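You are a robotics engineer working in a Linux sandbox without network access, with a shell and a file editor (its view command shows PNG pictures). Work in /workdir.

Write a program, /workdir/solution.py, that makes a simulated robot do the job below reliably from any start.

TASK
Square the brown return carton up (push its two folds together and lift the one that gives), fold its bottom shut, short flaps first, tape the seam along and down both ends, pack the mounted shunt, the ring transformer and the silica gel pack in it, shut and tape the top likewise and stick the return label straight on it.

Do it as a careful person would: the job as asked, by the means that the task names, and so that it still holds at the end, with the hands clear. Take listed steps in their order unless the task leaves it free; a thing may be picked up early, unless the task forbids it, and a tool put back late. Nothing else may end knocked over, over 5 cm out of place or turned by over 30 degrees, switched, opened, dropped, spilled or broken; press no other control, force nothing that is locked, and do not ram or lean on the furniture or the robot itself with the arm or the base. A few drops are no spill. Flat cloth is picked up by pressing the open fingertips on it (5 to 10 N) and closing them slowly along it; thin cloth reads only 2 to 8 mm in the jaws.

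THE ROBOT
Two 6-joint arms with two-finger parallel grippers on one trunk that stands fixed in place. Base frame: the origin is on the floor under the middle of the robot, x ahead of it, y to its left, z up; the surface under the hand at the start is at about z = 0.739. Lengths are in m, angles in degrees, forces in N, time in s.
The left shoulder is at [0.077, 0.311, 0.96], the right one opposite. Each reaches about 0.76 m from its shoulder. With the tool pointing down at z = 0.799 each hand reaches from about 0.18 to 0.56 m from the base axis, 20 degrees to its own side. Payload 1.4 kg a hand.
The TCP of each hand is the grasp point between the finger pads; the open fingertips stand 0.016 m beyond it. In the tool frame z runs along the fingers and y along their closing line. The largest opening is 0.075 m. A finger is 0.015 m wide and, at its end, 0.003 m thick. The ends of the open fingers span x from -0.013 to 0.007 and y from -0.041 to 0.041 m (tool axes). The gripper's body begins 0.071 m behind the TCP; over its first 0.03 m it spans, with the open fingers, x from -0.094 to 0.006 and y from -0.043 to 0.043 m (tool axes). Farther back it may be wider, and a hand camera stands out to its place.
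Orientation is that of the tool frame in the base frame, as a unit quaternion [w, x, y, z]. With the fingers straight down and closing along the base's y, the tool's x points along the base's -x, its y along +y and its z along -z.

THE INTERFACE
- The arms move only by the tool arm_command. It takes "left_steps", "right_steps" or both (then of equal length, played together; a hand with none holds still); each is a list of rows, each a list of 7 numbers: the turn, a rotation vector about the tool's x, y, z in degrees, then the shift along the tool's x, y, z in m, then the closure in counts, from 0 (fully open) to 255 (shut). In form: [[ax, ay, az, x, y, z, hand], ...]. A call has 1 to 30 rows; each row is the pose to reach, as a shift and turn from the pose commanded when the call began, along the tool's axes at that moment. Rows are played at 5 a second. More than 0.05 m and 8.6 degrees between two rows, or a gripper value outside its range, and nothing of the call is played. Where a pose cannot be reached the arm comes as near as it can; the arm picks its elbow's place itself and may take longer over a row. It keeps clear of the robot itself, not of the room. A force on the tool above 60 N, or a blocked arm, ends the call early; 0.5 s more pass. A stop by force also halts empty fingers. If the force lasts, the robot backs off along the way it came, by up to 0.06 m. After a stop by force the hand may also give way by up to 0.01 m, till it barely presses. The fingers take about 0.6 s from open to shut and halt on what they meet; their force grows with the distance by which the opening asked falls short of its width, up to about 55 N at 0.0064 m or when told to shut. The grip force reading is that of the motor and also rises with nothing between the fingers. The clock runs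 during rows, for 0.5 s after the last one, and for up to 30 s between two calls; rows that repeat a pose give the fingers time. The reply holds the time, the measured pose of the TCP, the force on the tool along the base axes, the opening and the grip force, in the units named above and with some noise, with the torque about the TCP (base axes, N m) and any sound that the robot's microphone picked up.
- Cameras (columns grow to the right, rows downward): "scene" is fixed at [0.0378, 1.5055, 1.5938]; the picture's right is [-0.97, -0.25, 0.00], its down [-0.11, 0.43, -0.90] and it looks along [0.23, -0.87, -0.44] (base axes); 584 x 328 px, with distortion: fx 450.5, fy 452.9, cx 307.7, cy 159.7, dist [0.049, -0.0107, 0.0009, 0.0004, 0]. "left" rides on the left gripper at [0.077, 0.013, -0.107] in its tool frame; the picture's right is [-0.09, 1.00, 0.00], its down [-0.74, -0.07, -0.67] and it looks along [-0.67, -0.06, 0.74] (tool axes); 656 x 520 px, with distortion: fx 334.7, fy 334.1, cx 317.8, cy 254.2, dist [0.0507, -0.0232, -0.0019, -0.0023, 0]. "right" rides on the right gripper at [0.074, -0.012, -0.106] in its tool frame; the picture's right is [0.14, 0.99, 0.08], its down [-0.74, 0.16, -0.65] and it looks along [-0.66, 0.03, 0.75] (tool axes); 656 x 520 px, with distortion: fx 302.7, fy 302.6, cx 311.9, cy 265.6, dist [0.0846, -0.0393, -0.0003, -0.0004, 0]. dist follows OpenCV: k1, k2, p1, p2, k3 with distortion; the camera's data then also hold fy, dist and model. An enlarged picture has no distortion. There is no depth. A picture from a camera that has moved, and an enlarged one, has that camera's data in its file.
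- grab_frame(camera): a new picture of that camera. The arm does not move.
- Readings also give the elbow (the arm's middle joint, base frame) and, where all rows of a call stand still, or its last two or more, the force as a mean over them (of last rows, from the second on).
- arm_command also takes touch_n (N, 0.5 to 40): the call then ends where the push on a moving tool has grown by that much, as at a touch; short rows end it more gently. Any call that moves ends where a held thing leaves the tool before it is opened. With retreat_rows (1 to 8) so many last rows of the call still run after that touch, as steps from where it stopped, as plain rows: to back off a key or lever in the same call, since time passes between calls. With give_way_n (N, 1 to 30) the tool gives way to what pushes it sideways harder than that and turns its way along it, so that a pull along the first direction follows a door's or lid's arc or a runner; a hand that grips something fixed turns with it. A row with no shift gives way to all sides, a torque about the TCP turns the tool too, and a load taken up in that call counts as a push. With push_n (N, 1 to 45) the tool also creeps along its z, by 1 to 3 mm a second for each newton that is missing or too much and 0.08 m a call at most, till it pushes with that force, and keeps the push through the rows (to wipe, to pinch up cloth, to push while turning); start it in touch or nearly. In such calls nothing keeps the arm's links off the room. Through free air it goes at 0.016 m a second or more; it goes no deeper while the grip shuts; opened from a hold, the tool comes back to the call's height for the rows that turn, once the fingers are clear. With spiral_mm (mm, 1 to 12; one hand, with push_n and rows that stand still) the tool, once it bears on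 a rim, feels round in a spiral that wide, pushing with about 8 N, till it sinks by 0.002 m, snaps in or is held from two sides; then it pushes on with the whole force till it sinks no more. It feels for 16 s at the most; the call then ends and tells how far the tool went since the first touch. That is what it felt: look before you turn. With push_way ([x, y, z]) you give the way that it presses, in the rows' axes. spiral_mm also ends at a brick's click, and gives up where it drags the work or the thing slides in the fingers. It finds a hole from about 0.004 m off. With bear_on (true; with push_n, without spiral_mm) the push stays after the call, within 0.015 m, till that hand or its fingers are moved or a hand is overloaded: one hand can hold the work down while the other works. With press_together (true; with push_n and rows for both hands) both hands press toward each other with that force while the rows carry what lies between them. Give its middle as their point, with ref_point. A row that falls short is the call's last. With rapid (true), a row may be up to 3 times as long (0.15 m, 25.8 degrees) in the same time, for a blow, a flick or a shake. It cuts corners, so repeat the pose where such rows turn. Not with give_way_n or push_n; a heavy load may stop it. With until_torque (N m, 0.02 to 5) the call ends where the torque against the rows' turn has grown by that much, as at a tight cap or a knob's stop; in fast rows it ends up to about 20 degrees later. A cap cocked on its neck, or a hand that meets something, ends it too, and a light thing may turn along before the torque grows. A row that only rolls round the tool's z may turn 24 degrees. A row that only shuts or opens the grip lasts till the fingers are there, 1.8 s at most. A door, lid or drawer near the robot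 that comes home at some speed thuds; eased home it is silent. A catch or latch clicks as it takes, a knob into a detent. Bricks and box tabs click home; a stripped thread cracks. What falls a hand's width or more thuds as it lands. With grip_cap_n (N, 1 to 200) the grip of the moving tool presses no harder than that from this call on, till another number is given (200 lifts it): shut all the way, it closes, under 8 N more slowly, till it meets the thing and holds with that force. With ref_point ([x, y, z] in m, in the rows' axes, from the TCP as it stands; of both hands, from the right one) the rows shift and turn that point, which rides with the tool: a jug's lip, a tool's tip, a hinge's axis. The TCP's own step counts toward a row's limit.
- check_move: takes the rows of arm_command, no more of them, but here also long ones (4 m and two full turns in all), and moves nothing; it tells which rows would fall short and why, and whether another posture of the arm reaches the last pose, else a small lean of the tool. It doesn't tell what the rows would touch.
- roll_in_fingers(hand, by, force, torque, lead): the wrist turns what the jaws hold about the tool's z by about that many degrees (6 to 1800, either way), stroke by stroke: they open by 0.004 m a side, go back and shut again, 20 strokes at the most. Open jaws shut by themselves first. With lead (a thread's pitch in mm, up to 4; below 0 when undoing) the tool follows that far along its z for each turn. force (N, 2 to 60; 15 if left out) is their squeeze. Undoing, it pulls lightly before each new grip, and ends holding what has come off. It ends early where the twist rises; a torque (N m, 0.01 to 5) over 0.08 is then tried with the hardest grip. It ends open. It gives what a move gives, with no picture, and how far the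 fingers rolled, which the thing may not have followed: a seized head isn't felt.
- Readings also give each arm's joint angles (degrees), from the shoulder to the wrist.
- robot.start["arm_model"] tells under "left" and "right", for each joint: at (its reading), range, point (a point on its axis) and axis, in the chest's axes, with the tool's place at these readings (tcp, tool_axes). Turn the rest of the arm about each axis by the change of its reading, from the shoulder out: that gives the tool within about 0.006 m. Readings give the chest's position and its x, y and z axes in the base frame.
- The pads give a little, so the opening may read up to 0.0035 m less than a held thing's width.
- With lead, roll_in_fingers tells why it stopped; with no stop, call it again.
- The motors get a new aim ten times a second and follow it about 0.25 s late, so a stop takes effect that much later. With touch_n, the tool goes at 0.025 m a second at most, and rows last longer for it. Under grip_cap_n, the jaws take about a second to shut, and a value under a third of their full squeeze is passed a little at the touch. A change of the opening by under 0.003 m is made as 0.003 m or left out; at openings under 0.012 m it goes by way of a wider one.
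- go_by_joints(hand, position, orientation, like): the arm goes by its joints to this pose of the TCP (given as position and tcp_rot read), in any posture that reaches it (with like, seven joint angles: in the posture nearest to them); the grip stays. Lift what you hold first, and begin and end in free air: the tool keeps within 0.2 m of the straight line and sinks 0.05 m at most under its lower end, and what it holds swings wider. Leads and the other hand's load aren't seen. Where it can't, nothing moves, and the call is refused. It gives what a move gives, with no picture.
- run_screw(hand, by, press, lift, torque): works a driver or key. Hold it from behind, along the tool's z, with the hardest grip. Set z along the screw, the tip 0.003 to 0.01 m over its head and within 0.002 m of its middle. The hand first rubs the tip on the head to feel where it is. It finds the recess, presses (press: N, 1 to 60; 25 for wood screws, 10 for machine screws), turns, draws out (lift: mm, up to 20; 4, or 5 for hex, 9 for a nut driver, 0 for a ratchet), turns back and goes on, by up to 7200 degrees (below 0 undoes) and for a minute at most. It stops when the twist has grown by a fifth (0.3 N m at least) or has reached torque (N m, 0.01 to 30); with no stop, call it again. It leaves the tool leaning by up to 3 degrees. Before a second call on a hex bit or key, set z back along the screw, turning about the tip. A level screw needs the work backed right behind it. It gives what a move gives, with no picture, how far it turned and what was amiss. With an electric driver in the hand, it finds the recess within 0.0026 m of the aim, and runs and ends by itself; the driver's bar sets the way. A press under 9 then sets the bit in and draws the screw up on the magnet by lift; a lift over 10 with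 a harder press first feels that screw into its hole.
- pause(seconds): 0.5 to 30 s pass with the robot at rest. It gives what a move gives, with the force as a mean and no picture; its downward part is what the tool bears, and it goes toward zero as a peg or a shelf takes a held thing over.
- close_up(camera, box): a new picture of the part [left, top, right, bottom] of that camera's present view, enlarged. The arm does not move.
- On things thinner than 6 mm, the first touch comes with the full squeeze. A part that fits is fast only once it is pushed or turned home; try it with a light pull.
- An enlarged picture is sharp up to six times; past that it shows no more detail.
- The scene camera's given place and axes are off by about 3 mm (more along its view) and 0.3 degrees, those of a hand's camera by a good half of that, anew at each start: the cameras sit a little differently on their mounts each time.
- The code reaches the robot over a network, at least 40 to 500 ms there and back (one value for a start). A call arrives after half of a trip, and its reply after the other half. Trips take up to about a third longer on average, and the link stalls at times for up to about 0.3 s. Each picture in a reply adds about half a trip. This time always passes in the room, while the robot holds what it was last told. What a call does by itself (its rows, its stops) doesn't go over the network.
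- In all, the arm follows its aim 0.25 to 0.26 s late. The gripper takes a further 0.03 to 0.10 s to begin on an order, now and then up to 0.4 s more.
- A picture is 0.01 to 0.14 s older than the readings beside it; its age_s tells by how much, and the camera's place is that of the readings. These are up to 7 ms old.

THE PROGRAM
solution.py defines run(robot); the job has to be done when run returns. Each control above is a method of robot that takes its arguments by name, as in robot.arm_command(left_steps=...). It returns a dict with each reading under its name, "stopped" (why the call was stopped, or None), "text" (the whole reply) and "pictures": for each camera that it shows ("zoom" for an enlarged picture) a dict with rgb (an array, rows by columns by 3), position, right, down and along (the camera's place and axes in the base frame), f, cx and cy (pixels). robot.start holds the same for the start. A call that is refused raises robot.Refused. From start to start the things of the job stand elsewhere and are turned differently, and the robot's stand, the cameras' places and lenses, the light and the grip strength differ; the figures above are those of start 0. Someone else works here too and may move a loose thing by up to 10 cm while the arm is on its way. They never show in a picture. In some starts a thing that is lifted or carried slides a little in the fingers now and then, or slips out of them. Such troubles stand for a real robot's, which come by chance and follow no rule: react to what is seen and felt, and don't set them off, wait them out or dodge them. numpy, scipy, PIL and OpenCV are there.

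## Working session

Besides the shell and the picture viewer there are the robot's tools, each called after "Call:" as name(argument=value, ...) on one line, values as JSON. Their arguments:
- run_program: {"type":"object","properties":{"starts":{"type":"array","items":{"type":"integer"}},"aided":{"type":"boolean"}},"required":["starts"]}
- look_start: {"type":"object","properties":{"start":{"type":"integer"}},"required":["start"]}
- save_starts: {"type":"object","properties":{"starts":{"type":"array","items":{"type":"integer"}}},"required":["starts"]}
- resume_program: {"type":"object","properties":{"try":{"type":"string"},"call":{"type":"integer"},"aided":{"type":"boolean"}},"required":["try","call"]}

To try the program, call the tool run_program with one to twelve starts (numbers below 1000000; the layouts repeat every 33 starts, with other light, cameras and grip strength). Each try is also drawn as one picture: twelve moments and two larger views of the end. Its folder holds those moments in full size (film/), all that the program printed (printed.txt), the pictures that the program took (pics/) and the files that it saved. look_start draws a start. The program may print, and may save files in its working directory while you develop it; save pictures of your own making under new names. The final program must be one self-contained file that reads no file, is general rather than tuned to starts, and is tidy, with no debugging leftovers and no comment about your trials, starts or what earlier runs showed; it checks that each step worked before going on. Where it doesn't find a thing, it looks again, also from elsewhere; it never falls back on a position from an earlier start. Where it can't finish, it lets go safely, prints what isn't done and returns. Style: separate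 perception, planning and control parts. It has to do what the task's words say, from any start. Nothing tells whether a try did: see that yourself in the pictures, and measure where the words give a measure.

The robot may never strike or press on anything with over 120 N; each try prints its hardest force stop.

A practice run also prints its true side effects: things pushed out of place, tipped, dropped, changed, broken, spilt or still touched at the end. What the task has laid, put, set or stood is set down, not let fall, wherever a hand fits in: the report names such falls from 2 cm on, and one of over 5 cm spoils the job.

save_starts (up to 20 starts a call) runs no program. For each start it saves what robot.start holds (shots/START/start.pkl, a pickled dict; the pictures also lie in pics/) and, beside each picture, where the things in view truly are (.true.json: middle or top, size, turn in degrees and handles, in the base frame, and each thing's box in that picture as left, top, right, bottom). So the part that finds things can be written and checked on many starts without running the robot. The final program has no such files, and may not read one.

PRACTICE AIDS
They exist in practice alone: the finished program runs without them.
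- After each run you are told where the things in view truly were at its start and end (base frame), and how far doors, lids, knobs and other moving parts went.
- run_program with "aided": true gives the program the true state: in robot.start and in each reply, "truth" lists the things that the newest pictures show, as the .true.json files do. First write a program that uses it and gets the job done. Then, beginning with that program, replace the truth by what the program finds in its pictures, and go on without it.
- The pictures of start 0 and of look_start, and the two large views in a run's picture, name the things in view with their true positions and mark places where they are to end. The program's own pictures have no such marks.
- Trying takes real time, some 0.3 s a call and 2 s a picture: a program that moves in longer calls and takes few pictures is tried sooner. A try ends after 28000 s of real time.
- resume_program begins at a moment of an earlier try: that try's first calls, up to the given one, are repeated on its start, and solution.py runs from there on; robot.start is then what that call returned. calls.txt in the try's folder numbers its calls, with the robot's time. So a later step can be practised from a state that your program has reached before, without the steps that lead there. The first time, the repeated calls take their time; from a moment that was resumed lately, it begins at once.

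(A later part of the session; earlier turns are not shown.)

```bash
cd /workdir; cat src/f_*.py
```

```text
# ======================================================================== planning: the moves of the job

DOWN = frame(-Z, x=-X)
ACROSS, ASLANT, PACKING = -90.0, -28.0, -126.0
TAPING_SHIFT = np.array([0.03, -0.04, 0])
LABEL_LANE = Boxes.between([-.06, -.2, -.075], [.06, 0, 0])


def tips(points, R, sink=0.003):
    """Tool poses whose fingertips reach a little beyond these points."""
    return Pose(points, R) * Pose(sink * Z - TIP)


def best_of(plans, what):
    """Of several (options, ...) the one with the best way."""
    plan = max(plans, key=lambda p: p[0].score[0])
    if plan[0].margins[0, 0] < -3:
        raise Failure('no arm can ' + what)
    return plan


def best_pair(options, enough=0.03):
    """For each hand the rank of the way that goes best with the other hand's."""
    _, right, left = options['right'].beside(options['left'], enough)
    return {'left': left, 'right': right}


class Grips:
    """The tool poses with which a thing can be taken. Askew jaws turn it as they close, to the pose `held`.

    The first `square` grips are not askew; the others repeat these in the same order."""

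    def __init__(self, thing):
        build = thing.build
        self.askew, lean, side, turn, shift = grid((0, -15, 15, -30, 30), range(-45, 31, 5), (0, 180), build.turns, build.shifts)
        spot = build.spot * thing.scale + vectors(shift, 0, 0.007 * np.abs(sind(lean)))
        self.held, self.taken = (tips(spot, rot(Z, side + turn + a) @ rot(Y, -lean) @ frame(-Z, x=X), 0) for a in (0, self.askew))
        self.opening, self.square = min(thing.width() + 0.035, FULL_OPENING), (self.askew == 0).sum()
        self.cost = np.abs(self.askew) / 20 + np.abs(lean) / 100 + np.abs(turn - turn.mean()) / 100 + 10 * np.abs(shift)
        self.possible = thing.width() / cosd(self.askew) + 0.03 * np.abs(sind(self.askew)) < self.opening - 0.008
        self.possible &= (self.askew == 0) | (len(build.turns) == 1)
        for poses, opening in ((self.taken, self.opening), (self.held, thing.width())):
            balls = gripper_balls(opening)
            self.possible &= (build.boxes[1:].distance(poses[:, None](balls[:, :3]) / thing.scale) - balls[:, 3]).min(1) > -0.003


def reach_options(cell, thing, poses, opening, cost=0.0):
    """Ways straight down to tool poses at the table."""
    return Options(cell.bot[thing.hand], Pose.row([poses + 0.07 * Z, poses]), cell.room(thing.name, 'table'),
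                   cell.table_box(), cost, opening, bare=0.03, keep=60, least=3)


def grip_scores(cell, thing, grips):
    """How good each grip is where the thing lies now."""
    scores = reach_options(cell, thing, thing.pose * grips.taken, grips.opening, grips.cost).scores
    return np.where(grips.possible & (scores + grips.cost > 2), scores, -np.inf)


def upright_scores(grips):
    return np.where(grips.possible & (grips.askew == 0) & (grips.held.R[:, 2, 2] < -0.9), 5 - grips.cost, -np.inf)


def work_zone(cell):
    """The room that the carton needs while it is stood up, turned and tipped."""
    return sum((Boxes(cell.spot + 0.02 * X, rot(Z, yaw), [.17, .075, .3]) for yaw in (0, 45, 90, 135)),
               Boxes(cell.spot + TAPING_SHIFT, rot(Z, ASLANT), [.19, .1, .3]))


def plan_parking(cell, thing, grips, now, wanted, zone):
    """A grip for now and a free place outside a zone from where one of the wanted grips can follow."""
    arm, balls = cell.bot[thing.hand], thing.balls()
    x, y, yaw = grid(np.arange(0.06, 0.46, 0.025), np.arange(-0.55, 0.54, 0.025), range(0, 360, 15))
    places = cell.desk * Pose(vectors(x, y, LOOKS[thing.name].level), rot(Z, yaw))
    places = places[norm((places.p - arm_base(thing.hand))[:, :2]) < 0.62]
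    centres = places[:, None](balls[:, :3])
    gap, spare = ((boxes.distance(centres) - balls[:, 3]).min(1) for boxes in (
        cell.room(thing.name, 'table') + zone, work_zone(cell) + LABEL_LANE.at(cell.things[LABEL].pose)))
    places, spare, gap = (a[gap > 0.008] for a in (places, spare, gap))
    if not len(gap) or not np.isfinite(wanted.max()):
        raise Failure('there is no free place for the ' + thing.name)

    def best_grips(scores):
        some = np.flatnonzero(np.isfinite(scores))
        some = some[np.argsort(-scores[some])]
        some = some[np.sort(np.unique(some % grips.square, return_index=True)[1])[:40]]
        margin = joint_margin(arm.model.joints(places[:, None] * grips.held[some] + 0.03 * Z))
        total = scores[some] + 2 * merit(margin, 25)
        return some[total.argmax(1)], total.max(1)

    (first, a), (second, b) = best_grips(now), best_grips(wanted)
    score = a + b + merit(gap, 0.04) + 2 * ramp(spare, -0.02, 0.01) - 2 * norm(places.p - thing.pose.p)
    few = np.argsort(-score)[:900]
    score = score[few] + sum(reach_options(cell, thing, places[few] * grips.held[k[few]], grips.opening).scores
                             for k in (first, second))
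    if not np.isfinite(score.max()):
        raise Failure('the %s cannot be set down within reach' % thing.name)
    return first[few[score.argmax()]], places[few[score.argmax()]]


def plan_putting(cell, thing):
    """A free place for a thing that is held."""
    grips = Grips(thing)
    same = np.where(norm(grips.held.p - thing.grip.p) + norm(grips.held.R - thing.grip.R).sum(1) < 1e-6, 0, -np.inf)
    return plan_parking(cell, thing, grips, same, same, work_zone(cell))[1]


def plan_return(cell, thing, grips):
    """How well each grip can lay a thing back about where it was found, and the place for each."""
    x, y, turn = grid((0, -.02, .02), (0, -.02, .02), (0, -18, 18))
    places = Pose(thing.home.p + vectors(x, y, 0), rot(Z, turn) @ thing.home.R)
    scores = np.array([grip_scores(cell, Thing(thing.name, place), grips)
                       - 100 * in_zone(Thing(thing.name, place), cell.room(thing.name, 'table')) for place in places])
    scores = np.where((grips.askew == 0) & (scores > -50), scores - (np.hypot(x, y) / 0.02 + np.abs(turn) / 18)[:, None], -np.inf)
    if not np.isfinite(scores.max()):
        raise Failure('the place of the %s cannot be reached' % thing.name)
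    return np.resize(scores.max(0)[:grips.square], len(grips.cost)), places[np.resize(scores.argmax(0)[:grips.square], len(grips.cost))]


def plan_retreat(cell, hand):
    """A pose a little way off from where a hand is, with as much room as can be had."""
    arm = cell.bot[hand]
    poses = arm.pose + 0.05 * unit(vectors(*grid((-1, 0, 1), (-1, 0, 1), (0.01, 1, 2))) - arm.pose.R[:, 2])
    q = arm.model.joints(poses)
    return poses[np.argmax(cell.space(hand).clearance(q) + np.minimum(joint_margin(q), 0))]


def plan_slide(cell, hand, name, top, shifts, costs, force):
    """A fingertip pressed on top of a thing slides it by one of some shifts."""
    k, lean, spin = grid(range(len(shifts)), range(0, 76, 5), range(0, 360, 30))
    tip, k = tips(top, rot(Z, heading(top - arm_base(hand))) @ rot(Y, -lean) @ DOWN @ rot(Z, spin)), k.astype(int)
    cell.bot[hand].carry(point=TIP)
    options = Options(cell.bot[hand], Pose.row([tip + 0.03 * Z, tip, tip + shifts[k], tip + shifts[k] + 0.04 * Z]), cell.room(name),
                      cost=np.array(costs)[k] + lean / 200, forces=np.outer([0, 1, 1, 0], -force * Z))
    return best_of([(options,)], 'reach the ' + name)[0].ways[0]


def plan_pull(cell, thing, force):
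    """A slide that brings a thing nearer, or into the open."""
    box, base = thing.boxes(), arm_base(thing.hand)
    shifts = 0.09 * rot(Z, np.arange(0, 360, 20)) @ X
    free = (cell.room(thing.name, 'table') + cell.off_table()).distance(box.C[0] + shifts)
    if free.max() <= 0.04:
        raise Failure('the %s is hemmed in' % thing.name)
    costs = 15 * np.abs(norm((box.C[0] + shifts - base)[:, :2]) - 0.36) - 2 * merit(free, 0.08)
    top = box.C[0] + box.H[0, 2] * Z - 0.012 * unit((thing.pose.p - base) * [1, 1, 0])
    return plan_slide(cell, thing.hand, thing.name, top, shifts[free > 0.04], costs[free > 0.04], force)


def squaring_margin(cell, carton):
    """Degrees that the arms have to spare for squaring the flat carton where it lies."""
    stop, lifter = plan_squaring(carton)
    ways = {'left': [stop, stop + 0.04 * Z], 'right': [lifter + 0.04 * Z] + fold_arc(carton, lifter, (2, 50, 100, 140))}
    return min(joint_margin(cell.bot[hand].model.joints(way)).min() for hand, way in ways.items())


def plan_flat_place(cell):
    """The flat carton where both hands can square it, with as little as possible in the way."""
    carton, plans = cell.carton, []
    for x, y, yaw in zip(*grid((0, 0.02), (0.03, 0.06, 0.09, 0.12), range(-105, -69, 5))):
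        target = Carton(Pose([cell.lying_spot[0] + x, y, carton.pose.p[2]], rot(Z, yaw)))
        zone = flat_zone(carton, target)
        cost = norm(target.middle - carton.middle) / 0.1 + carton.pose.angle_to(target.pose) / 40
        cost += sum((5 if t.name == LABEL else 1) * in_zone(t, zone) for t in cell.things.values())
        rim = target.panels.corners()
        cost += 100 * max(0, 0.005 - cell.desk.local(rim)[..., 0].min()) + 100 * max(0, 0.02 - cell.fixed.distance(rim).min())
        plans.append((cost - 5 * merit(squaring_margin(cell, target), 12), target))
    return min(plans, key=lambda p: p[0])[1]


def flat_zone(carton, target):
    """What the flat carton sweeps on its way, and the room for the hand that lifts its fold."""
    turn = wrap(heading(target.pose.R[:, 0]) - heading(carton.pose.R[:, 0]))
    sheet = Boxes.between([-.11, -.13, -.01], [.26, .13, .1]).at(carton.pose)
    return sum((sheet.at(carton.slide(carton.middle + s * (target.middle - carton.middle), s * turn))
                for s in np.linspace(0, 1, 9)), Boxes.between([.26, -.1, -.01], [.34, .05, .1]).at(target.pose))


def in_zone(thing, zone):
    boxes = thing.boxes()
    rims = np.linspace(boxes.corners(), np.roll(boxes.corners(), 3, 1), 7)
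    return zone.distance(rims).min() < 0.003


def plan_drag(cell, place, turn, force):
    """Ways for two fingertips that press on the flat carton's flaps and slide it."""
    carton, options = cell.carton, {}
    motions = [carton.slide(carton.middle + s * (place - carton.middle), s * turn) for s in np.linspace(0, 1, 5)]
    for hand in HANDS:
        x, y, lean, way, spin = grid((0.09, 0.13), (-0.09, 0.09), (0, 15, 30), range(0, 360, 60), range(0, 360, 45))
        tip = carton.pose * tips(vectors(0.075 - SIDE[hand] * x, y, 0.01), rot(Z, way) @ rot(Y, lean) @ rot(Z, spin) @ DOWN)
        ways = Pose.row([tip + 0.04 * Z] + [m * tip for m in motions] + [motions[-1] * tip + 0.04 * Z])
        cell.bot[hand].carry(point=TIP)
        options[hand] = Options(cell.bot[hand], ways, cell.room('carton', 'table'), cost=lean / 60 - 3 * x,
                                forces=np.outer([0, 1, 1, 1, 1, 1, 0], -force * Z))
    return {hand: options[hand].ways[rank] for hand, rank in best_pair(options).items()}


def plan_squaring(carton):
    """The left fingertip on the table before the ledge of the lower flap, and the right one before the fold that gives."""
    pose = carton.pose
    stop = pose * tips([-.005, -.144, -.0005], frame(cosd(59) * Y - sind(59) * Z, x=-X), 0)
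    axes = frame(-cosd(32) * X - sind(32) * Z, x=-Y)
    return stop, pose * tips([.27, -.028, .003], axes, 0) * Pose(np.sign(axes[2, 1]) * FULL_OPENING / 2 * Y)


def fold_arc(carton, lifter, angles):
    """The finger reaches under the fold, deepest at first, and goes round with it."""
    return [lifter + carton.pose.R @ [WIDTH * (cosd(a) - 1) - 0.013 - 0.008 * ramp(a, 60, 20), 0, WIDTH * (sind(a) - sind(2))]
            for a in angles]


def plan_stand_up(cell, end, yaws):
    """A pinch on the uppermost flap of the lying carton that rolls this end to the top."""
    carton, panels, plans = cell.carton, cell.carton.panels, []
    flap = 4 + 4 * end + panels.C[4 + 4 * end:8 + 4 * end, 2].argmax()
    inward = carton.pose.R[:, 1] * (1 - 2 * end)
    start = Pose(carton.middle, frame(Z, x=inward))
    local, shares = panels.at(start.inverse()), np.linspace(0, 1, 8)
    spin, dip, slant, along = grid((0, 180), (0, 10, 20), range(-60, 61, 15), (-.03, 0, .03))
    pinches = [Pose(local.C[flap] + vectors(-.018, along, 0),
                    rot(Z, slant) @ rot(Y, dip * max(0, 1 - 3 * s)) @ frame(X, y=Z) @ rot(Z, spin)) for s in shares]
    for hand, yaw in itertools.product(HANDS, yaws):
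        turn = wrap(yaw - heading(inward) - 90 * (flap % 2 == 0), 180)
        way = [carton.slide(start.p + s * (cell.spot - start.p), turn * s * s) * start * Pose(R=rot(Y, 90 * s)) for s in shares]
        way = [w + (cell.table + 0.015 * (0 < s < 1) - local.at(w).corners()[..., 2].min()) * Z for w, s in zip(way, shares)]
        tool = [w * pinch for w, pinch in zip(way, pinches)]
        cost = dip / 60 + np.abs(slant) / 240 + 8 * np.abs(along) + abs(yaw - yaws[0]) / 100
        options = Options(cell.bot[hand], Pose.row([tool[0] - 0.045 * inward] + tool + [tool[-1] + 0.045 * Z]),
                          cell.room('carton'), cost=cost, opening=0.04)
        plans.append((options, hand, way[-1] * start.inverse()))
    options, hand, motion = best_of(plans, 'stand the carton up')
    return hand, options.ways[0], motion


def flap_pinches(carton, side, alongs):
    """Tool poses that pinch a standing flap from above, their lean and place along it, and the other panels."""
    flap = 4 + 4 * carton.upper_end + side
    up = carton.panels.R[flap, :, 1] * (2 * carton.upper_end - 1)
    right = np.cross(Z, carton.outward(side))
    spin, lean, along = grid((0, 180), range(-60, 61, 10), alongs)
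    across = np.cross(up, right)
    poses = Pose(carton.panels.C[flap] + 0.018 * up + np.outer(along, right), rot(across, lean) @ frame(-up, y=across) @ rot(Z, spin))
    return poses, lean, along, carton.panels[np.arange(12) != flap]


def plan_turn(cell, place, yaw, lift):
    """A pinch on a standing long flap that takes the carton to a place and heading."""
    carton, plans = cell.carton, []
    turn = wrap(yaw - heading(carton.pose.R[:, 0]), 180)
    motions = [carton.slide(carton.middle + s * (place - carton.middle), s * turn) for s in np.linspace(0, 1, 5)]
    for hand, side in itertools.product(HANDS, carton.standing_sides()):
        pinch, lean, along, others = flap_pinches(carton, side, (-.06, -.03, 0, .03, .06))
        ways = Pose.row([pinch + 0.045 * Z, pinch] + [m * pinch + lift * Z for m in motions] + [motions[-1] * pinch + z * Z for z in (0, 0.045)])
        plans.append((Options(cell.bot[hand], ways, cell.room('carton'), [others] * 2 + [others.at(m) for m in motions + motions[-1:] * 2],
                              np.abs(lean) / 200 + 3 * np.abs(along), 0.04, bare=0), hand))
    options, hand = best_of(plans, 'turn the carton')
    return hand, options.ways[0], motions[-1]


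class Push:
    """Fingertips that fold one of the upper flaps inward, as far as `last` degrees.

    While the flap is still steep, one of them stands farther off by `spread`, which keeps the walls square."""

    def __init__(self, carton, side, last, opening, spread=np.zeros(3), run_up=0.03):
        self.hinge, self.out = carton.panels.C[side] + HALF_HEIGHT[side % 2] * Z, carton.outward(side)
        self.first, self.last, self.opening, self.spread = carton.upper_flaps()[side], last, opening, spread
        self.inset, self.downward = (0, 0) if side % 2 else (0.012, 18 if carton.upper_flaps()[2 - side] > 40 else 30)
        if opening:
            spin, *self.leans, tilt = grid((0, 180), range(-10, 61, 5), range(-25, 50, 5), [0])
        else:
            spin, *self.leans, tilt = grid(range(0, 360, 30), range(0, 51, 10), range(0, 41, 10), range(-45, 46, 15))
        self.axes = rot(self.out, tilt) @ frame(-Z, x=self.out) @ rot(Z, spin)
        self.carton, self.side, self.run_up = carton, side, run_up

    def normal(self, angle):
        return sind(angle) * Z + cosd(angle) * self.out

    def step(self, angle, force=0.0, force_angle=0.0, gap=0.006):
        point = self.hinge + (0.06 - self.inset * angle / 90) * self.normal(angle + 90) + gap * self.normal(angle)
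        lean, spread = self.leans[0] + (self.leans[1] - self.leans[0]) * angle / self.last, self.spread * ramp(angle, 60, 20)
        return Step(tips(point + spread / 3, rot(np.cross(Z, self.out), lean) @ self.axes), closure(self.opening + norm(spread)),
                    -force * self.normal(max(force_angle, self.downward)))

    def stages(self):
        angles = np.linspace(self.first, self.last, 6)
        return [self.first, *angles], [self.step(self.first, gap=self.run_up)] + [self.step(a, 6.5, a) for a in angles]

    def options(self, cell, hand):
        angles, steps = self.stages()
        cell.bot[hand].carry(point=TIP)
        return Options(cell.bot[hand], Pose.row([s.pose for s in steps]), cell.room('carton'),
                       [self.carton.folded([self.side], a).panels for a in angles], np.abs(np.subtract(*self.leans)) / 200,
                       self.opening + norm(self.spread), np.array([s.force for s in steps]))

    def choose(self, index):
        self.axes, self.leans = self.axes[index], [lean[index] for lean in self.leans]

    def read(self, arm, drift):
        """The flap's angle, and how far from its hinge the fingertips are."""
        line = arm.pose(TIP - 0.003 * Z) - self.hinge - drift
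        inward, up = -line @ self.out, line[2]
        radius = max(np.hypot(inward, up), 0.01)
        return wrap(np.degrees(np.arctan2(inward, up) + np.arcsin(0.006 / radius)) - 90) + 90, radius


def plan_short_flap(cell, side):
    """The hand that folds a short flap, its push, and the other hand's pinch that leans the near long flap out of its way."""
    carton = cell.carton
    hand, near = 'left' if carton.outward(side)[1] > 0 else 'right', carton.side(-X, (0, 2))
    push = Push(carton.squared(near), side, 145 if cell.packed else 152, 0.045,
                0.03 * carton.outward(near) * (carton.upper_flaps()[4 - side] < 70), 0.03 + 0.11 * abs(cosd(carton.opening)))
    pinch, lean, along, others = flap_pinches(carton.folded([near], -4), near, SIDE[hand] * np.array([.05, .07, .085]))
    options = {hand: push.options(cell, hand), OTHER[hand]: Options(
        cell.bot[OTHER[hand]], Pose.row([pinch + 0.045 * Z] + [pinch] * 6), cell.room('carton'), others,
        np.abs(SIDE[hand] * lean - 45) / 60 - 10 * np.abs(along), 0.04, [-s.force * [1, 1, 0] for s in push.stages()[1]], bare=0)}
    ranks = best_pair(options)
    push.choose(options[hand].index[ranks[hand]])
    return hand, push, options[OTHER[hand]].ways[ranks[OTHER[hand]]]


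LONG_FLAP_OPENINGS = {'left': 0, 'right': FULL_OPENING}


def plan_long_flap(cell, side):
    """The hand that folds a long flap, its push, and the other hand's way to back the opposite wall.

    If the flap on that wall is folded already, the other hand presses on it instead."""
    carton, out = cell.carton, -cell.carton.outward(side)
    hand, folded = 'left' if out @ carton.lid(ASLANT).R[:, 1] < 0 else 'right', carton.upper_flaps()[2 - side] > 40
    push, press = Push(carton, side, 93, LONG_FLAP_OPENINGS[hand]), -10.0 * folded * Z
    opening, arm = LONG_FLAP_OPENINGS[OTHER[hand]], cell.bot[OTHER[hand]]
    spin, lean, tilt = grid((0, 180), range(10, 71, 5), [0]) if opening else grid(range(0, 360, 30), range(10, 61, 10), range(-45, 46, 15))
    pose = tips(carton.panels.C[2 - side] + HALF_HEIGHT[0] * Z + (0.012 * Z - 0.02 * out if folded else 0.005 * out - 0.012 * Z),
                rot(np.cross(Z, out), lean) @ rot(out, tilt) @ frame(-Z, x=out) @ rot(Z, spin))
    arm.carry(point=TIP)
    options = {hand: push.options(cell, hand), arm.hand: Options(
        arm, Pose.row([pose + 0.03 * unit(out + 2 * folded * Z)] + [pose] * 6), cell.room('carton'), carton.panels,
        np.abs(lean - 35) / 100, opening, [press - s.force * [1, 1, 0] for s in push.stages()[1]], bare=0.025)}
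    ranks = best_pair(options)
    push.choose(options[hand].index[ranks[hand]])
    way = options[arm.hand].ways[ranks[arm.hand]]
    return hand, push, (way[0], way[1], Step(way[1], force=press))


def seam_of(carton):
    """The middle of the shut seam, with x the way the tape is laid."""
    return carton.lid(ASLANT + 180) + CARD / 2 * Z


def plan_hold(cell, opening, force):
    """The left fingers come down astride the seam and hold both long flaps."""
    seam = seam_of(cell.carton)
    lean, spin = grid((26, 32, 38), (0, 180))
    ways = Pose.row([seam * tips([0.04, 0, z], rot(Y, lean) @ DOWN @ rot(Z, spin)) for z in (0.078, 0.033, 0.002)])
    options = Options(cell.bot['left'], ways, cell.room('carton'), cost=np.abs(lean - 32) / 30, opening=opening,
                      forces=np.outer([0, .5, 1], -force * Z))
    return best_of([(options,)], 'hold the flaps down')[0].ways[0]


def gun_at(x, z, tilt):
    """The gun in the seam's frame with its roller at a point; at tilt 0 its nose points down."""
    return Pose([x, 0, z], rot(Y, float(tilt)) @ np.column_stack([-Z, -X, Y])) * Pose(-ROLLER)


FAR_TILT, TAPE_DOWN = 48, 0.057


def taping_scores(grips):
    """The gun is held with the hand's camera toward its nose and the fingers leaning a little that way."""
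    lean = np.degrees(np.arcsin(grips.held.R[:, 0, 2]))
    fit = (grips.askew == 0) & (grips.held.R[:, 0, 0] > 0) & (np.abs(lean - 10) < 6)
    return np.where(fit, 5 - np.abs(lean - 10) / 8, -np.inf)


def plan_steady(cell, seam, grip, force):
    """Where the left fingertip holds the carton, on the laid tape and clear of the gun."""
    stages = [(.098, .012, 20), (.104, .017, 36), (.136, .018, FAR_TILT), (.126, -.016, FAR_TILT), (.126, -TAPE_DOWN, 30)]
    pushes = np.array([[0, 0, -6], [0, 0, 0], [0, 0, 0], [-6, 0, 0], [-6, 0, 0]]) @ seam.R.T
    gun = seam * Pose.row([gun_at(*stage) for stage in stages]) * grip
    x, y, way, dip, spin = grid((-.07, -.055, -.04), (-.008, -.02), range(70, 151, 8), range(25, 56, 5), range(0, 360, 20))
    tip = seam * tips(vectors(x, y, .003), rot(Z, way) @ rot(Y, 90 + dip) @ rot(Z, spin))
    options = {'right': Options(cell.bot['right'], gun[None], cell.room('carton'), opening=0.022, forces=pushes),
               'left': Options(cell.bot['left'], Pose.row([tip + 0.04 * Z] + [tip] * 4), cell.room('carton'), cell.carton.panels,
                               -30 * y - dip / 60, forces=np.outer([0, 1, 1, 1, 1], -force * Z) - pushes * [1, 1, 0], bare=0.02, keep=1200)}
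    return tip[options['left'].index[best_pair(options, 0.06)['left']]]


def plan_tip_over(cell, force):
    """Two finger pads take the long walls near a top corner and tip the carton over its far short edge.

    Gives each hand's way and pad, the direction from the right pad to the left one, and the carton's motion."""
    carton = cell.carton
    start = Pose(carton.middle, carton.lid(ASLANT).R)
    local, left = carton.panels.at(start.inverse()), start.R[:, 1]
    shares = np.array([0, 0, .17, .33, .5, .67, .83, 1, 1])
    gaps = np.array([.025, 0, 0, 0, 0, 0, 0, 0, .025])
    edge = np.array([LENGTH / 2 + CARD, 0, cell.table - start.p[2]])
    way = [start * (Pose().turned(rot(Y, 90 * s), edge) - 0.2 * min(1.7 * s, 1) * X) for s in shares]
    tilt, roll, lag, finger = grid((40, 50, 60, 70), range(-100, 21, 10), (0, 15, 30, 45), (1, -1))
    pads, options = TIP + np.outer(finger, Y) * FULL_OPENING / 2, {}
    for hand, s in SIDE.items():
        ways = Pose.row([w * Pose([-.09, s * (.091 + gap), .034], rot(Y, roll + lag * ramp(share, .17, .67) - 90 * share)
                                  @ rot(X, -s * tilt) @ frame(-Z, y=s * Y) @ rot(Z, 90 - 90 * finger)) * Pose(-pads)
                         for w, gap, share in zip(way, gaps, shares)])
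        cell.bot[hand].carry(point=TIP)
        options[hand] = Options(cell.bot[hand], ways, cell.room('carton'), [local.at(w) for w in way], -lag / 150,
                                FULL_OPENING, np.outer(gaps == 0, -s * force * left), bare=0)
    plans = {hand: (options[hand].ways[rank] - 0.012 * SIDE[hand] * left, pads[options[hand].index[rank]])
             for hand, rank in best_pair(options).items()}
    return plans, left, way[-1] * start.inverse()


def carton_walls(cell):
    return cell.carton.panels[[0, 1, 2, 3, 8, 9, 10, 11]]


def carton_floor(cell):
    return cell.carton.lid(ACROSS) - (HALF_HEIGHT[0] + HALF_HEIGHT[1] - CARD / 2) * Z


SLOTS = {SHUNT: (-.035, .05), RING: (.07, -.012), SILICA: (-.015, -.02)}


def plan_packing(cell, thing, grips):
    """How well each grip can put a thing into the carton, near its slot and beside the others, and the tool's pose."""
    floor, balls, slot = carton_floor(cell), thing.balls(), SLOTS[thing.name]
    x, y, lean, roll, yaw = grid(np.linspace(-.025, .025, 11), np.linspace(0, -.024, 7) * np.sign(slot[1]),
                                 range(5, 31, 5), (0, 6, 12, 18), (0, 180))
    tools = floor * tips(vectors(slot[0] + x, slot[1] + y, .012), rot(X, roll) @ rot(Z, yaw) @ frame(-Z, x=X) @ rot(Y, lean), 0)
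    options = Options(cell.bot[thing.hand], Pose.row([tools + 0.215 * Z, tools]), cell.room('carton', 'table', thing.name),
                      carton_walls(cell), roll / 36 + np.abs(y) / 0.015, thing.width() + 0.01, keep=len(x) // 12)
    tools = tools[options.index][:, None]
    places = tools * grips.held[:grips.square].inverse()
    rise = floor.p[2] - places[:, :, None](thing.build.boxes.corners().reshape(-1, 3) * thing.scale)[..., 2].min(2)
    beside = (cell.contents().distance(places[:, :, None](balls[:, :3])) - balls[:, 3]).min(2)
    pitch = np.abs(places.R[..., 2] @ floor.R[:, 0])
    scores = options.score[:, None] + 2 * merit(beside + 0.003, 0.012) - 10 * pitch - np.abs(floor.local(places.p)[..., 0] - slot[0]) / 0.03
    scores = np.where((pitch < 0.2) & grips.possible[:grips.square] & (options.margins[:, :1] > 3), scores, -np.inf)
    k = np.arange(len(grips.cost)) % grips.square
    best = scores.argmax(0)[k]
    return scores[best, k], tools[best, 0] + np.outer(rise[best, k], Z)


def plan_descent(cell, hand, pose, opening):
    """A way down into the carton that keeps as far from its walls as can be."""
    balls = np.vstack([gripper_balls(opening), cell.bot[hand].load_balls])
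    x, y = grid(*[np.linspace(-.036, .036, 25)] * 2)
    way = [pose]
    for height in (0.02, 0.045, 0.075, 0.11, 0.15, 0.215):
        poses = pose + vectors(x, y, height)
        q = cell.bot[hand].model.joints(poses)
        centres, radii = arm_balls(cell.bot[hand].model, q, balls)
        gap = np.minimum(((carton_walls(cell) + cell.contents()).distance(centres) - radii).min(1), 0.02)
        way.append(poses[np.argmax(gap + np.minimum(joint_margin(q), 4) - 0.15 * norm((poses.p - way[-1].p)[:, :2]))])
    return way[::-1]


class LabelPlan:
    """A pinch on the label's overhang with which it can be peeled off and laid along one of the top flaps."""

    def __init__(self, cell, label):
        arm = cell.bot[label.hand]
        first, skew, self.dip, self.slant, self.spin, side, turn = grid(
            range(0, 51, 10), (-15, 0, 15), (35, 45, 55), range(-50, 51, 10), (0, 180), (1, -1), (90, -90))
        self.place = seam_of(cell.carton) * Pose(vectors(0, 0.031 * side, 0), rot(Z, turn))
        self.pinch = self.tool(first, 0, 0.016 * sind(first), skew)
        at = label.pose * self.pinch
        peel = Options(arm, Pose.row([at * Pose(-0.04 * Z), at, at + 0.1 * Z]), cell.room(LABEL), label.boxes(),
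                       np.abs(first - 20) / 80 + np.abs(self.slant) / 100 + np.abs(skew) / 40, 0.03, keep=len(first))
        lay = Options(arm, Pose.row(self.laying() + [self.parting(*stage) for stage in self.PARTING]), cell.room('carton'),
                      cell.carton.panels, self.dip / 80, 0.012, keep=len(first))
        scores = peel.scores + lay.scores
        if not np.isfinite(scores.max()):
            raise Failure('the label cannot be taken to the carton')
        for name in ('dip', 'slant', 'spin', 'place', 'pinch'):
            setattr(self, name, getattr(self, name)[scores.argmax()])

    def tool(self, dip, y, z, skew=0.0):
        axes = rot(Z, skew) @ rot(X, -dip) @ rot(Z, self.slant - skew) @ frame(Y, y=Z) @ rot(Z, self.spin)
        return tips(vectors(0, y - 0.043, z), axes, 0)

    def balls(self):
        """Balls that fill the label as it hangs from the fingers, in the tool frame."""
        x, y = grid((-0.022, 0.022), (-0.02, 0.01, 0.04))
        return np.column_stack([self.tool(0.0, 0, 0).local(vectors(x, y, 0)), 0.016 + 0 * x])

    def laying(self):
        """The free end comes down first."""
        y, z = 0.1 - 0.1 * cosd(self.dip + 10), 0.1 * sind(self.dip + 10)
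        return [self.place * self.tool(self.dip, *at) for at in ((y, z + 0.025), (y, z), (0.009, 0.04), (0.002, 0.018))]

    PARTING = ((85, .012, .018, 0), (95, .045, .012, .035), (105, .045, 0, .035), (105, .045, 0, FULL_OPENING), (95, .045, .05, FULL_OPENING))

    def parting(self, dip, y, z, opening):
        """The finger on the printed side is at this point, while the one on the glue draws off."""
        return self.place * self.tool(float(dip), y, z) * Pose(np.multiply.outer(-cosd(self.spin) * opening / 2, Y))


def plan_dabs(cell, place, force):
    """Fingertip presses along the label, between two poses above its ends."""
    plans = []
    for hand in HANDS:
        lean, way, spin = grid((0, 15, 30), range(0, 360, 60), range(0, 360, 45))
        dabs = [place * tips([0, y, 0.003], rot(Z, way) @ rot(Y, lean) @ rot(Z, spin) @ DOWN) for y in np.linspace(0.048, -0.048, 7)]
        ways = Pose.row([dabs[0] + 0.04 * Z] + dabs + [dabs[-1] + 0.04 * Z])
        plans.append((Options(cell.bot[hand], ways, cell.room('carton'), cost=lean / 50, forces=-force * Z), hand))
    options, hand = best_of(plans, 'press the label on')
    return hand, options.ways[0]
```

```bash
cd /workdir; cat src/e_*.py src/i_*.py src/k_*.py
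```

```text
# ======================================================================== planning: clearance and ways

ROBOT_BODY = Boxes.between([-.1, -.5, .825], [.155, .5, .895]) + Boxes.between([-.2, -.07, 0], [.03, .07, 1.8])


class Space:
    """What one arm, with what it holds, has to keep clear of."""

    def __init__(self, model, tool_balls, obstacles, other_balls):
        self.model, self.tool_balls = model, tool_balls
        self.obstacles, self.other_balls = obstacles + ROBOT_BODY, other_balls

    def clearance(self, q):
        centres, radii = arm_balls(self.model, np.atleast_2d(q), self.tool_balls)
        gap = (self.obstacles.distance(centres) - radii).min(1)
        if self.other_balls is not None:
            others, other_radii = self.other_balls
            square = (centres ** 2).sum(2)[..., None] + (others ** 2).sum(1) - 2 * centres @ others.T
            gap = np.minimum(gap, (np.sqrt(np.maximum(square, 0)) - radii[:, None] - other_radii).min((1, 2)) - 0.01)
        return gap

    def find_way(self, start, goal, margin=0.025):
        """Joint angles along a free way: straight if that is free, else by two growing trees."""
        ends = np.array([start, goal])
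        end_gaps = np.minimum(self.clearance(ends) - 0.003, margin)

        def free(a, b):
            q = np.linspace(a, b, int(np.abs(b - a).max() / 2.5) + 2)
            from_ends = np.abs(q[:, None] - ends).max(2)
            return np.all(self.clearance(q) >= np.minimum((end_gaps + 0.0012 * np.maximum(from_ends - 2, 0)).min(1), margin))

        if free(start, goal):
            return [start, goal]
        rng = np.random.default_rng(0)
        low = np.maximum(ends.min(0) - [30, 50, 50, 50, 40, 40], JOINT_LOW + [3, 3, 15, 3, 12, 3])
        high = np.minimum(ends.max(0) + [30, 20, 30, 50, 40, 40], JOINT_HIGH - [3, 3, 12, 3, 12, 3])
        trees = [[[start]], [[goal]]]
        for k in range(700):
            grown, other = trees[k % 2], trees[1 - k % 2]
            target = rng.uniform(low, high)
            branch = min(grown, key=lambda b: norm(b[-1] - target))
            node = branch[-1] + (target - branch[-1]) * min(1, rng.uniform(10, 60) / norm(target - branch[-1]))
            if not free(branch[-1], node):
                continue
            grown.append(branch + [node])
            meeting = min(other, key=lambda b: norm(b[-1] - node))
            if free(node, meeting[-1]):
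                way = grown[-1] + meeting[::-1]
                return shorten(way if k % 2 == 0 else way[::-1], free, rng)
        if margin > 0.01:
            return self.find_way(start, goal, margin - 0.008)
        raise Failure('no free way for the %s arm' % self.model.hand)


def shorten(way, free, rng):
    for _ in range(30):
        if len(way) < 3:
            break
        i, j = sorted(rng.choice(len(way) - 1, 2, replace=False))
        a, b = (way[k] + rng.choice([rng.uniform(), end]) * (way[k + 1] - way[k]) for k, end in ((i, 0), (j, 1)))
        if free(a, b):
            way = way[:i + 1] + [a, b] + way[j + 1:]
            way = [q for k, q in enumerate(way) if k == 0 or norm(q - way[k - 1]) > 1e-6]
    return way


def varied_postures(postures, start, count, spares):
    """Some of these postures that differ most, in a handy order, and a few more to spare."""
    chosen, tour = [np.argmin(norm(postures - start))], [start]
    while len(chosen) < count + spares:
        chosen.append(np.argmax(norm((postures[:, None] - postures[chosen]) * [2, 1.5, 1.5, 1, 1, .6]).min(1)))
    first = chosen[:count]
    while first:
        tour.append(postures[first.pop(np.argmin(norm(postures[first] - tour[-1])))])
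    return tour[1:] + list(postures[chosen[count:]])


def ball_gaps(a, b):
    """Least distance between two sets of balls, for any leading indices."""
    square = (a[0] ** 2).sum(-1)[..., None] + (b[0] ** 2).sum(-1)[..., None, :] - 2 * a[0] @ np.swapaxes(b[0], -1, -2)
    return (np.sqrt(np.maximum(square, 0)) - a[1][:, None] - b[1]).min((-1, -2))


def merit(value, enough):
    """Up to 1 for a margin that is large enough, and far below 0 for one that is used up."""
    return np.minimum(value / enough, 1) + 3 * np.minimum(value / enough - 0.2, 0)


class Options:
    """The best of many ways (n x m poses) that one hand could take.

    The whole arm keeps clear of `room`. All of it but the last `bare` metres of the fingers keeps clear of `work`,
    which is given once or for each of the m stages. `forces` are those that the tool is to exert at the stages.
    `index`, `score` and `ways` list the best ones; `scores` rates all, with minus infinity for those that won't do."""

    def __init__(self, arm, ways, room, work=Boxes(), cost=0.0, opening=0.0, forces=np.zeros(3), bare=0.035, keep=50, least=0):
        q = arm.model.joints(ways)
        asked = q + arm.twist(q, np.asarray(forces), arm.point) + arm.twist(q, arm.weight * Z, arm.middle)
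        jump = np.abs(np.diff(q, axis=1, prepend=q[:, :1])).max(2)
        margin = np.min([joint_margin(q), joint_margin(asked), 75 - jump], (0, 2))
        score = merit(margin, 15) - cost
        best = np.argsort(-score)[:max(1, min(15 * keep, (margin > 0).sum()))]
        tool = np.vstack([gripper_balls(opening), arm.load_balls])
        centres, radii = arm_balls(arm.model, q[best], tool)
        counted = np.ones(len(radii), bool)
        counted[:len(tool)] = tool[:, 2] < TIP[2] - bare
        counted[len(tool) - len(arm.load_balls):len(tool)] = bare == 0
        stages = [work] * q.shape[1] if isinstance(work, Boxes) else work
        work_gap = np.min([(w.distance(centres[:, k, counted]) - radii[counted]).min(1) for k, w in enumerate(stages)], 0)
        room_gap = ((room + ROBOT_BODY).distance(centres) - radii).min((1, 2))
        score = score[best] + 2 * merit(room_gap, 0.025) + 2 * merit(work_gap, 0.012)
        self.scores = np.full(len(q), -np.inf)
        self.scores[best] = np.where((margin[best] > least) & (np.minimum(room_gap, work_gap) > -0.002), score, -np.inf)
        kept = np.argsort(-score)[:keep]
        self.index, self.score, self.ways = best[kept], score[kept], ways[best[kept]]
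        self.margins = np.column_stack([margin[self.index], 1e3 * room_gap[kept], 1e3 * work_gap[kept]])
        self.true = centres[kept], radii
        self.told = arm_balls(arm.model.as_read(), asked[self.index], gripper_balls(opening))

    @classmethod
    def staying(cls, arm, forces=np.zeros((1, 3))):
        return cls(arm, Pose.row([arm.goal] * len(forces))[None], Boxes(), opening=arm.opening, forces=arm.force + forces)

    def beside(self, other, enough):
        """The best pair of ways for both hands: its score and its rank among the options of each hand."""
        gaps = np.array([np.minimum(ball_gaps((self.true[0][k], self.true[1]), other.true),
                                    ball_gaps((self.told[0][k], self.told[1]), other.told) - 0.01).min(1)
                         for k in range(len(self.index))])
        score = self.score[:, None] + other.score + 2 * merit(gaps, enough)
        i, j = np.unravel_index(score.argmax(), score.shape)
        self.gap = gaps[i, j]
        return score[i, j], i, j



# ======================================================================== control: handling loose things


def load(arm, thing):
    """Note that a hand holds a thing."""
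    balls, grip = thing.balls(), thing.grip
    middle = grip.local(balls[:, :3].mean(0))
    arm.carry(np.column_stack([grip.local(balls[:, :3]), balls[:, 3]]), thing.build.weight, middle,
              grip.local(ROLLER) if thing.name == GUN else middle)


def holds(cell, thing):
    """Tell by the fingers' opening whether a thing is in the hand. If not, it is taken to lie below."""
    arm = cell.bot[thing.hand]
    if 0.7 * thing.width() < arm.opening < thing.width() + 0.012:
        return True
    if thing.grip is not None:
        pose = arm.pose * thing.grip.inverse()
        thing.pose = Pose([*pose.p[:2], thing.home.p[2]], rot(Z, heading(pose.R[:, 0])))
    thing.grip, thing.lost = None, True
    arm.carry()
    return False


def check_hold(cell, thing):
    if not holds(cell, thing):
        raise Failure('the %s is not in the hand' % thing.name)


def pick(cell, thing, grips, k):
    """Take a thing from the table. Tells whether it still lay where it was expected."""
    bot, hand = cell.bot, thing.hand
    bot.grip(hand, closure(grips.opening))
    cell.travel(hand, thing.pose * grips.taken[k] + 0.07 * Z)
    if not cell.glance(thing):
        cell.see(thing)
        return False
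    pose = thing.pose * grips.taken[k]
    bot.go(hand, pose + 0.04 * Z, pose, pace=0.01)
    bot.settle(hand)
    bot.grip(hand, SHUT, thing.build.squeeze)
    check_hold(cell, thing)
    thing.grip = grips.held[k]
    load(bot[hand], thing)
    bot.go(hand, pose + 0.07 * Z, pace=0.01)
    check_hold(cell, thing)
    return True


def set_down(cell, thing, pose, way_out, gap):
    """Lower what a hand holds till it rests, open by a gap and draw back."""
    bot, hand = cell.bot, thing.hand
    check_hold(cell, thing)
    bot.go(hand, pose + 0.003 * Z, pace=0.008)
    bot[hand].carry()
    bot.go(hand, pose)
    bot.grip(hand, closure(bot[hand].opening + gap))
    thing.pose, thing.grip = pose * thing.grip.inverse(), None
    bot.go(hand, *way_out)


def put(cell, thing, place):
    pose = place * thing.grip
    cell.travel(thing.hand, pose + 0.06 * Z)
    set_down(cell, thing, pose, [pose + 0.07 * Z], 0.025)


def slide(cell, ways, force):
    """Fingertips press down at the second pose of their ways and draw what lies there along. Gives how far they got."""
    bot = cell.bot
    bot.move({hand: [way[1], Step(way[1], force=-force * Z), *way[2:-1]] for hand, way in ways.items()}, pace=0.008)
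    for last in (False, False, False, False, True):
        lags = {hand: (way[-2].p - bot[hand].pose.p) * [1, 1, 0] for hand, way in ways.items()}
        if last or max(map(norm, lags.values())) < 0.007:
            break
        bot.move({hand: [bot[hand].goal + np.clip(0.7 * lag, -0.012, 0.012)] for hand, lag in lags.items()}, pace=0.004)
    bot.move({hand: [way[-2] - lags[hand], Step(way[-2] - lags[hand], force=0 * Z), way[-1]] for hand, way in ways.items()}, pace=0.008)
    return np.mean([way[-2].p - lags[hand] - way[1].p for hand, way in ways.items()], 0)


def slide_with(cell, hand, way, force):
    cell.bot.grip(hand, SHUT)
    cell.travel(hand, way[0])
    return slide(cell, {hand: way}, force)


def pull(cell, thing, force=3.0):
    thing.pose = thing.pose + slide_with(cell, thing.hand, plan_pull(cell, thing, force), force)
    cell.see(thing)


def make_ready(cell, thing, grips, wanted, zone=Boxes()):
    """Bring a thing to lie outside a zone and so that one of the wanted grips can take it. Gives that grip."""
    for _ in range(6):
        now = grip_scores(cell, thing, grips)
        if np.isfinite((now + wanted).max()) and not in_zone(thing, zone):
            return (now + wanted).argmax()
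        if np.isfinite(now.max()):
            k, place = plan_parking(cell, thing, grips, now, wanted, zone)
            if pick(cell, thing, grips, k):
                put(cell, thing, place)
        else:
            pull(cell, thing)
    raise Failure('the %s cannot be brought within reach' % thing.name)


def fetch(cell, thing, grips, wanted):
    """Take a thing with one of the wanted grips, and give that."""
    for _ in range(3):
        k = make_ready(cell, thing, grips, wanted)
        if pick(cell, thing, grips, k):
            return k
    raise Failure('the %s does not stay in its place' % thing.name)


def clear_zone(cell, zone):
    """Move the goods and the gun out of a zone."""
    for thing in sorted(cell.things.values(), key=lambda t: norm(t.pose.p - arm_base(t.hand))):
        if thing.name != LABEL and in_zone(thing, zone):
            grips = Grips(thing)
            make_ready(cell, thing, grips, upright_scores(grips), zone)


def let_go(cell):
    """Stop pressing, draw both hands back and put down what they hold."""
    bot = cell.bot
    bot.pause(1.0)
    held = [thing for thing in cell.things.values() if thing.grip is not None and holds(cell, thing)]
    busy = [arm for arm in bot.arms.values() if not arm.idle]
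    for arm in busy:
        arm.bearing, arm.aim = False, np.clip(arm.q, JOINT_LOW + 1, JOINT_HIGH - 1)
    if busy:
        bot.move({arm.hand: [Step(arm.goal, force=0 * Z)] for arm in busy})
    for arm in busy:
        if all(thing.hand != arm.hand for thing in held):
            arm.carry()
            bot.grip(arm.hand, min(arm.grip, closure(arm.opening + 0.025)))
        bot.go(arm.hand, plan_retreat(cell, arm.hand))
        arm.idle = True
    for thing in held:
        put(cell, thing, plan_putting(cell, thing))
        bot[thing.hand].idle = True


def look_anew(cell):
    if cell.things:
        cell.see_carton()
    for thing in cell.things.values():
        if thing.lost:
            cell.see(thing)


# ======================================================================== the job


def pack(cell, name):
    bot, thing, hand = cell.bot, cell.things[name], BUILDS[name].hand
    set_up(cell, TOP, PACKING)
    grips = Grips(thing)
    scores, poses = plan_packing(cell, thing, grips)
    pose = poses[fetch(cell, thing, grips, np.where(scores > scores.max() - 1.2, 2 * scores, -np.inf))]
    way = plan_descent(cell, hand, pose, thing.width() + 0.01)
    cell.travel(hand, way[0])
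    cell.check_carton(hand)
    check_hold(cell, thing)
    bot.go(hand, *way[1:-1], pace=0.01)
    set_down(cell, thing, pose, way[-2::-1], 0.01)
    cell.packed[name] = cell.things.pop(name).boxes().at(cell.carton.pose.inverse())
    cell.see_carton()


def stick_label(cell):
    bot, label, hand = cell.bot, cell.things[LABEL], BUILDS[LABEL].hand
    bot[hand].carry()
    cell.see(label)
    plan = LabelPlan(cell, label)
    at = label.pose * plan.pinch
    bot.grip(hand, closure(0.03))
    cell.travel(hand, at * Pose(-0.04 * Z))
    bot.go(hand, at, pace=0.008)
    bot.settle(hand)
    bot.grip(hand, SHUT)
    bot.go(hand, at + 0.1 * Z, pace=0.006)
    cell.rest(OTHER[hand])
    way = plan.laying()
    bot[hand].carry(plan.balls())
    cell.travel(hand, way[0])
    bot[hand].carry()
    bot.settle(hand)
    bot.go(hand, *way[1:], pace=0.006)
    parting = [Step(plan.parting(*stage), grip=closure(stage[3])) for stage in plan.PARTING]
    bot.go(hand, *parting[:-1], pace=0.006, hold=3)
    bot.go(hand, parting[-1], pace=0.006)
    cell.see_carton()
    press_label(cell, plan.place)


def press_label(cell, place, force=4.0):
    for arm in cell.bot.arms.values():
        arm.carry(point=TIP)
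    hand, dabs = plan_dabs(cell, place, force)
    approach(cell, hand, dabs[0], 0)
    for dab in dabs[1:-1]:
        cell.bot.go(hand, dab + 0.012 * Z, dab, Step(dab, force=-force * Z), Step(dab, force=0 * Z), dab + 0.012 * Z, pace=0.008)
    cell.bot.go(hand, dabs[-1])
    cell.see_carton()


def put_gun_back(cell, force=6.0):
    """Lay the gun where it was found, after sliding the carton out of the way if need be."""
    gun, carton = cell.things[GUN], cell.carton
    if norm(gun.pose.p - gun.home.p) > 0.02 or gun.pose.angle_to(gun.home) > 15:
        lack = 0.1 - carton.panels.distance(gun.home(gun.balls()[:, :3])).min()
        if lack > 0.02:
            way = plan_slide(cell, 'left', 'carton', seam_of(carton).p + 0.003 * Z, np.outer([lack + 0.02], Y), [0], force)
            cell.expect(carton.moved(Pose(slide_with(cell, 'left', way, force))))
        grips = Grips(gun)
        wanted, places = plan_return(cell, gun, grips)
        put(cell, gun, places[fetch(cell, gun, grips, wanted)])
    cell.rest(*HANDS)


STEPS = (('find the things', Workcell.survey),
         ('square the carton up', square_up),
         ('fold the short bottom flaps', fold_short_flaps, BOTTOM),
         ('fold the long bottom flaps', fold_long_flaps, BOTTOM),
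         ('tape the bottom', tape_seam),
         ('turn the carton over', set_up, TOP, PACKING),
         *(('pack the ' + name, pack, name) for name in GOODS),
         ('fold the short top flaps', fold_short_flaps, TOP),
         ('fold the long top flaps', fold_long_flaps, TOP),
         ('tape the top', tape_seam),
         ('stick the label on', stick_label),
         ('put the tape gun back', put_gun_back))


def attempt(cell, name, step, *arguments):
    """Do one step. After a failure let go, look anew and try again. Tells whether it was done."""
    for k in range(4):
        try:
            if k:
                let_go(cell)
                look_anew(cell)
            step(cell, *arguments)
            return True
        except (Failure, cell.bot.robot.Refused) as failure:
            print('Trouble while trying to %s: %s.' % (name, failure))
    return False


def run(robot):
    cell = Workcell(robot)
    for k, step in enumerate(STEPS):
        if not attempt(cell, *step):
            attempt(cell, 'let go', let_go)
            print('Not done: %s.' % ', '.join(name for name, *_ in STEPS[k:]))
            return
    print('The carton is packed, taped and labelled.')
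```

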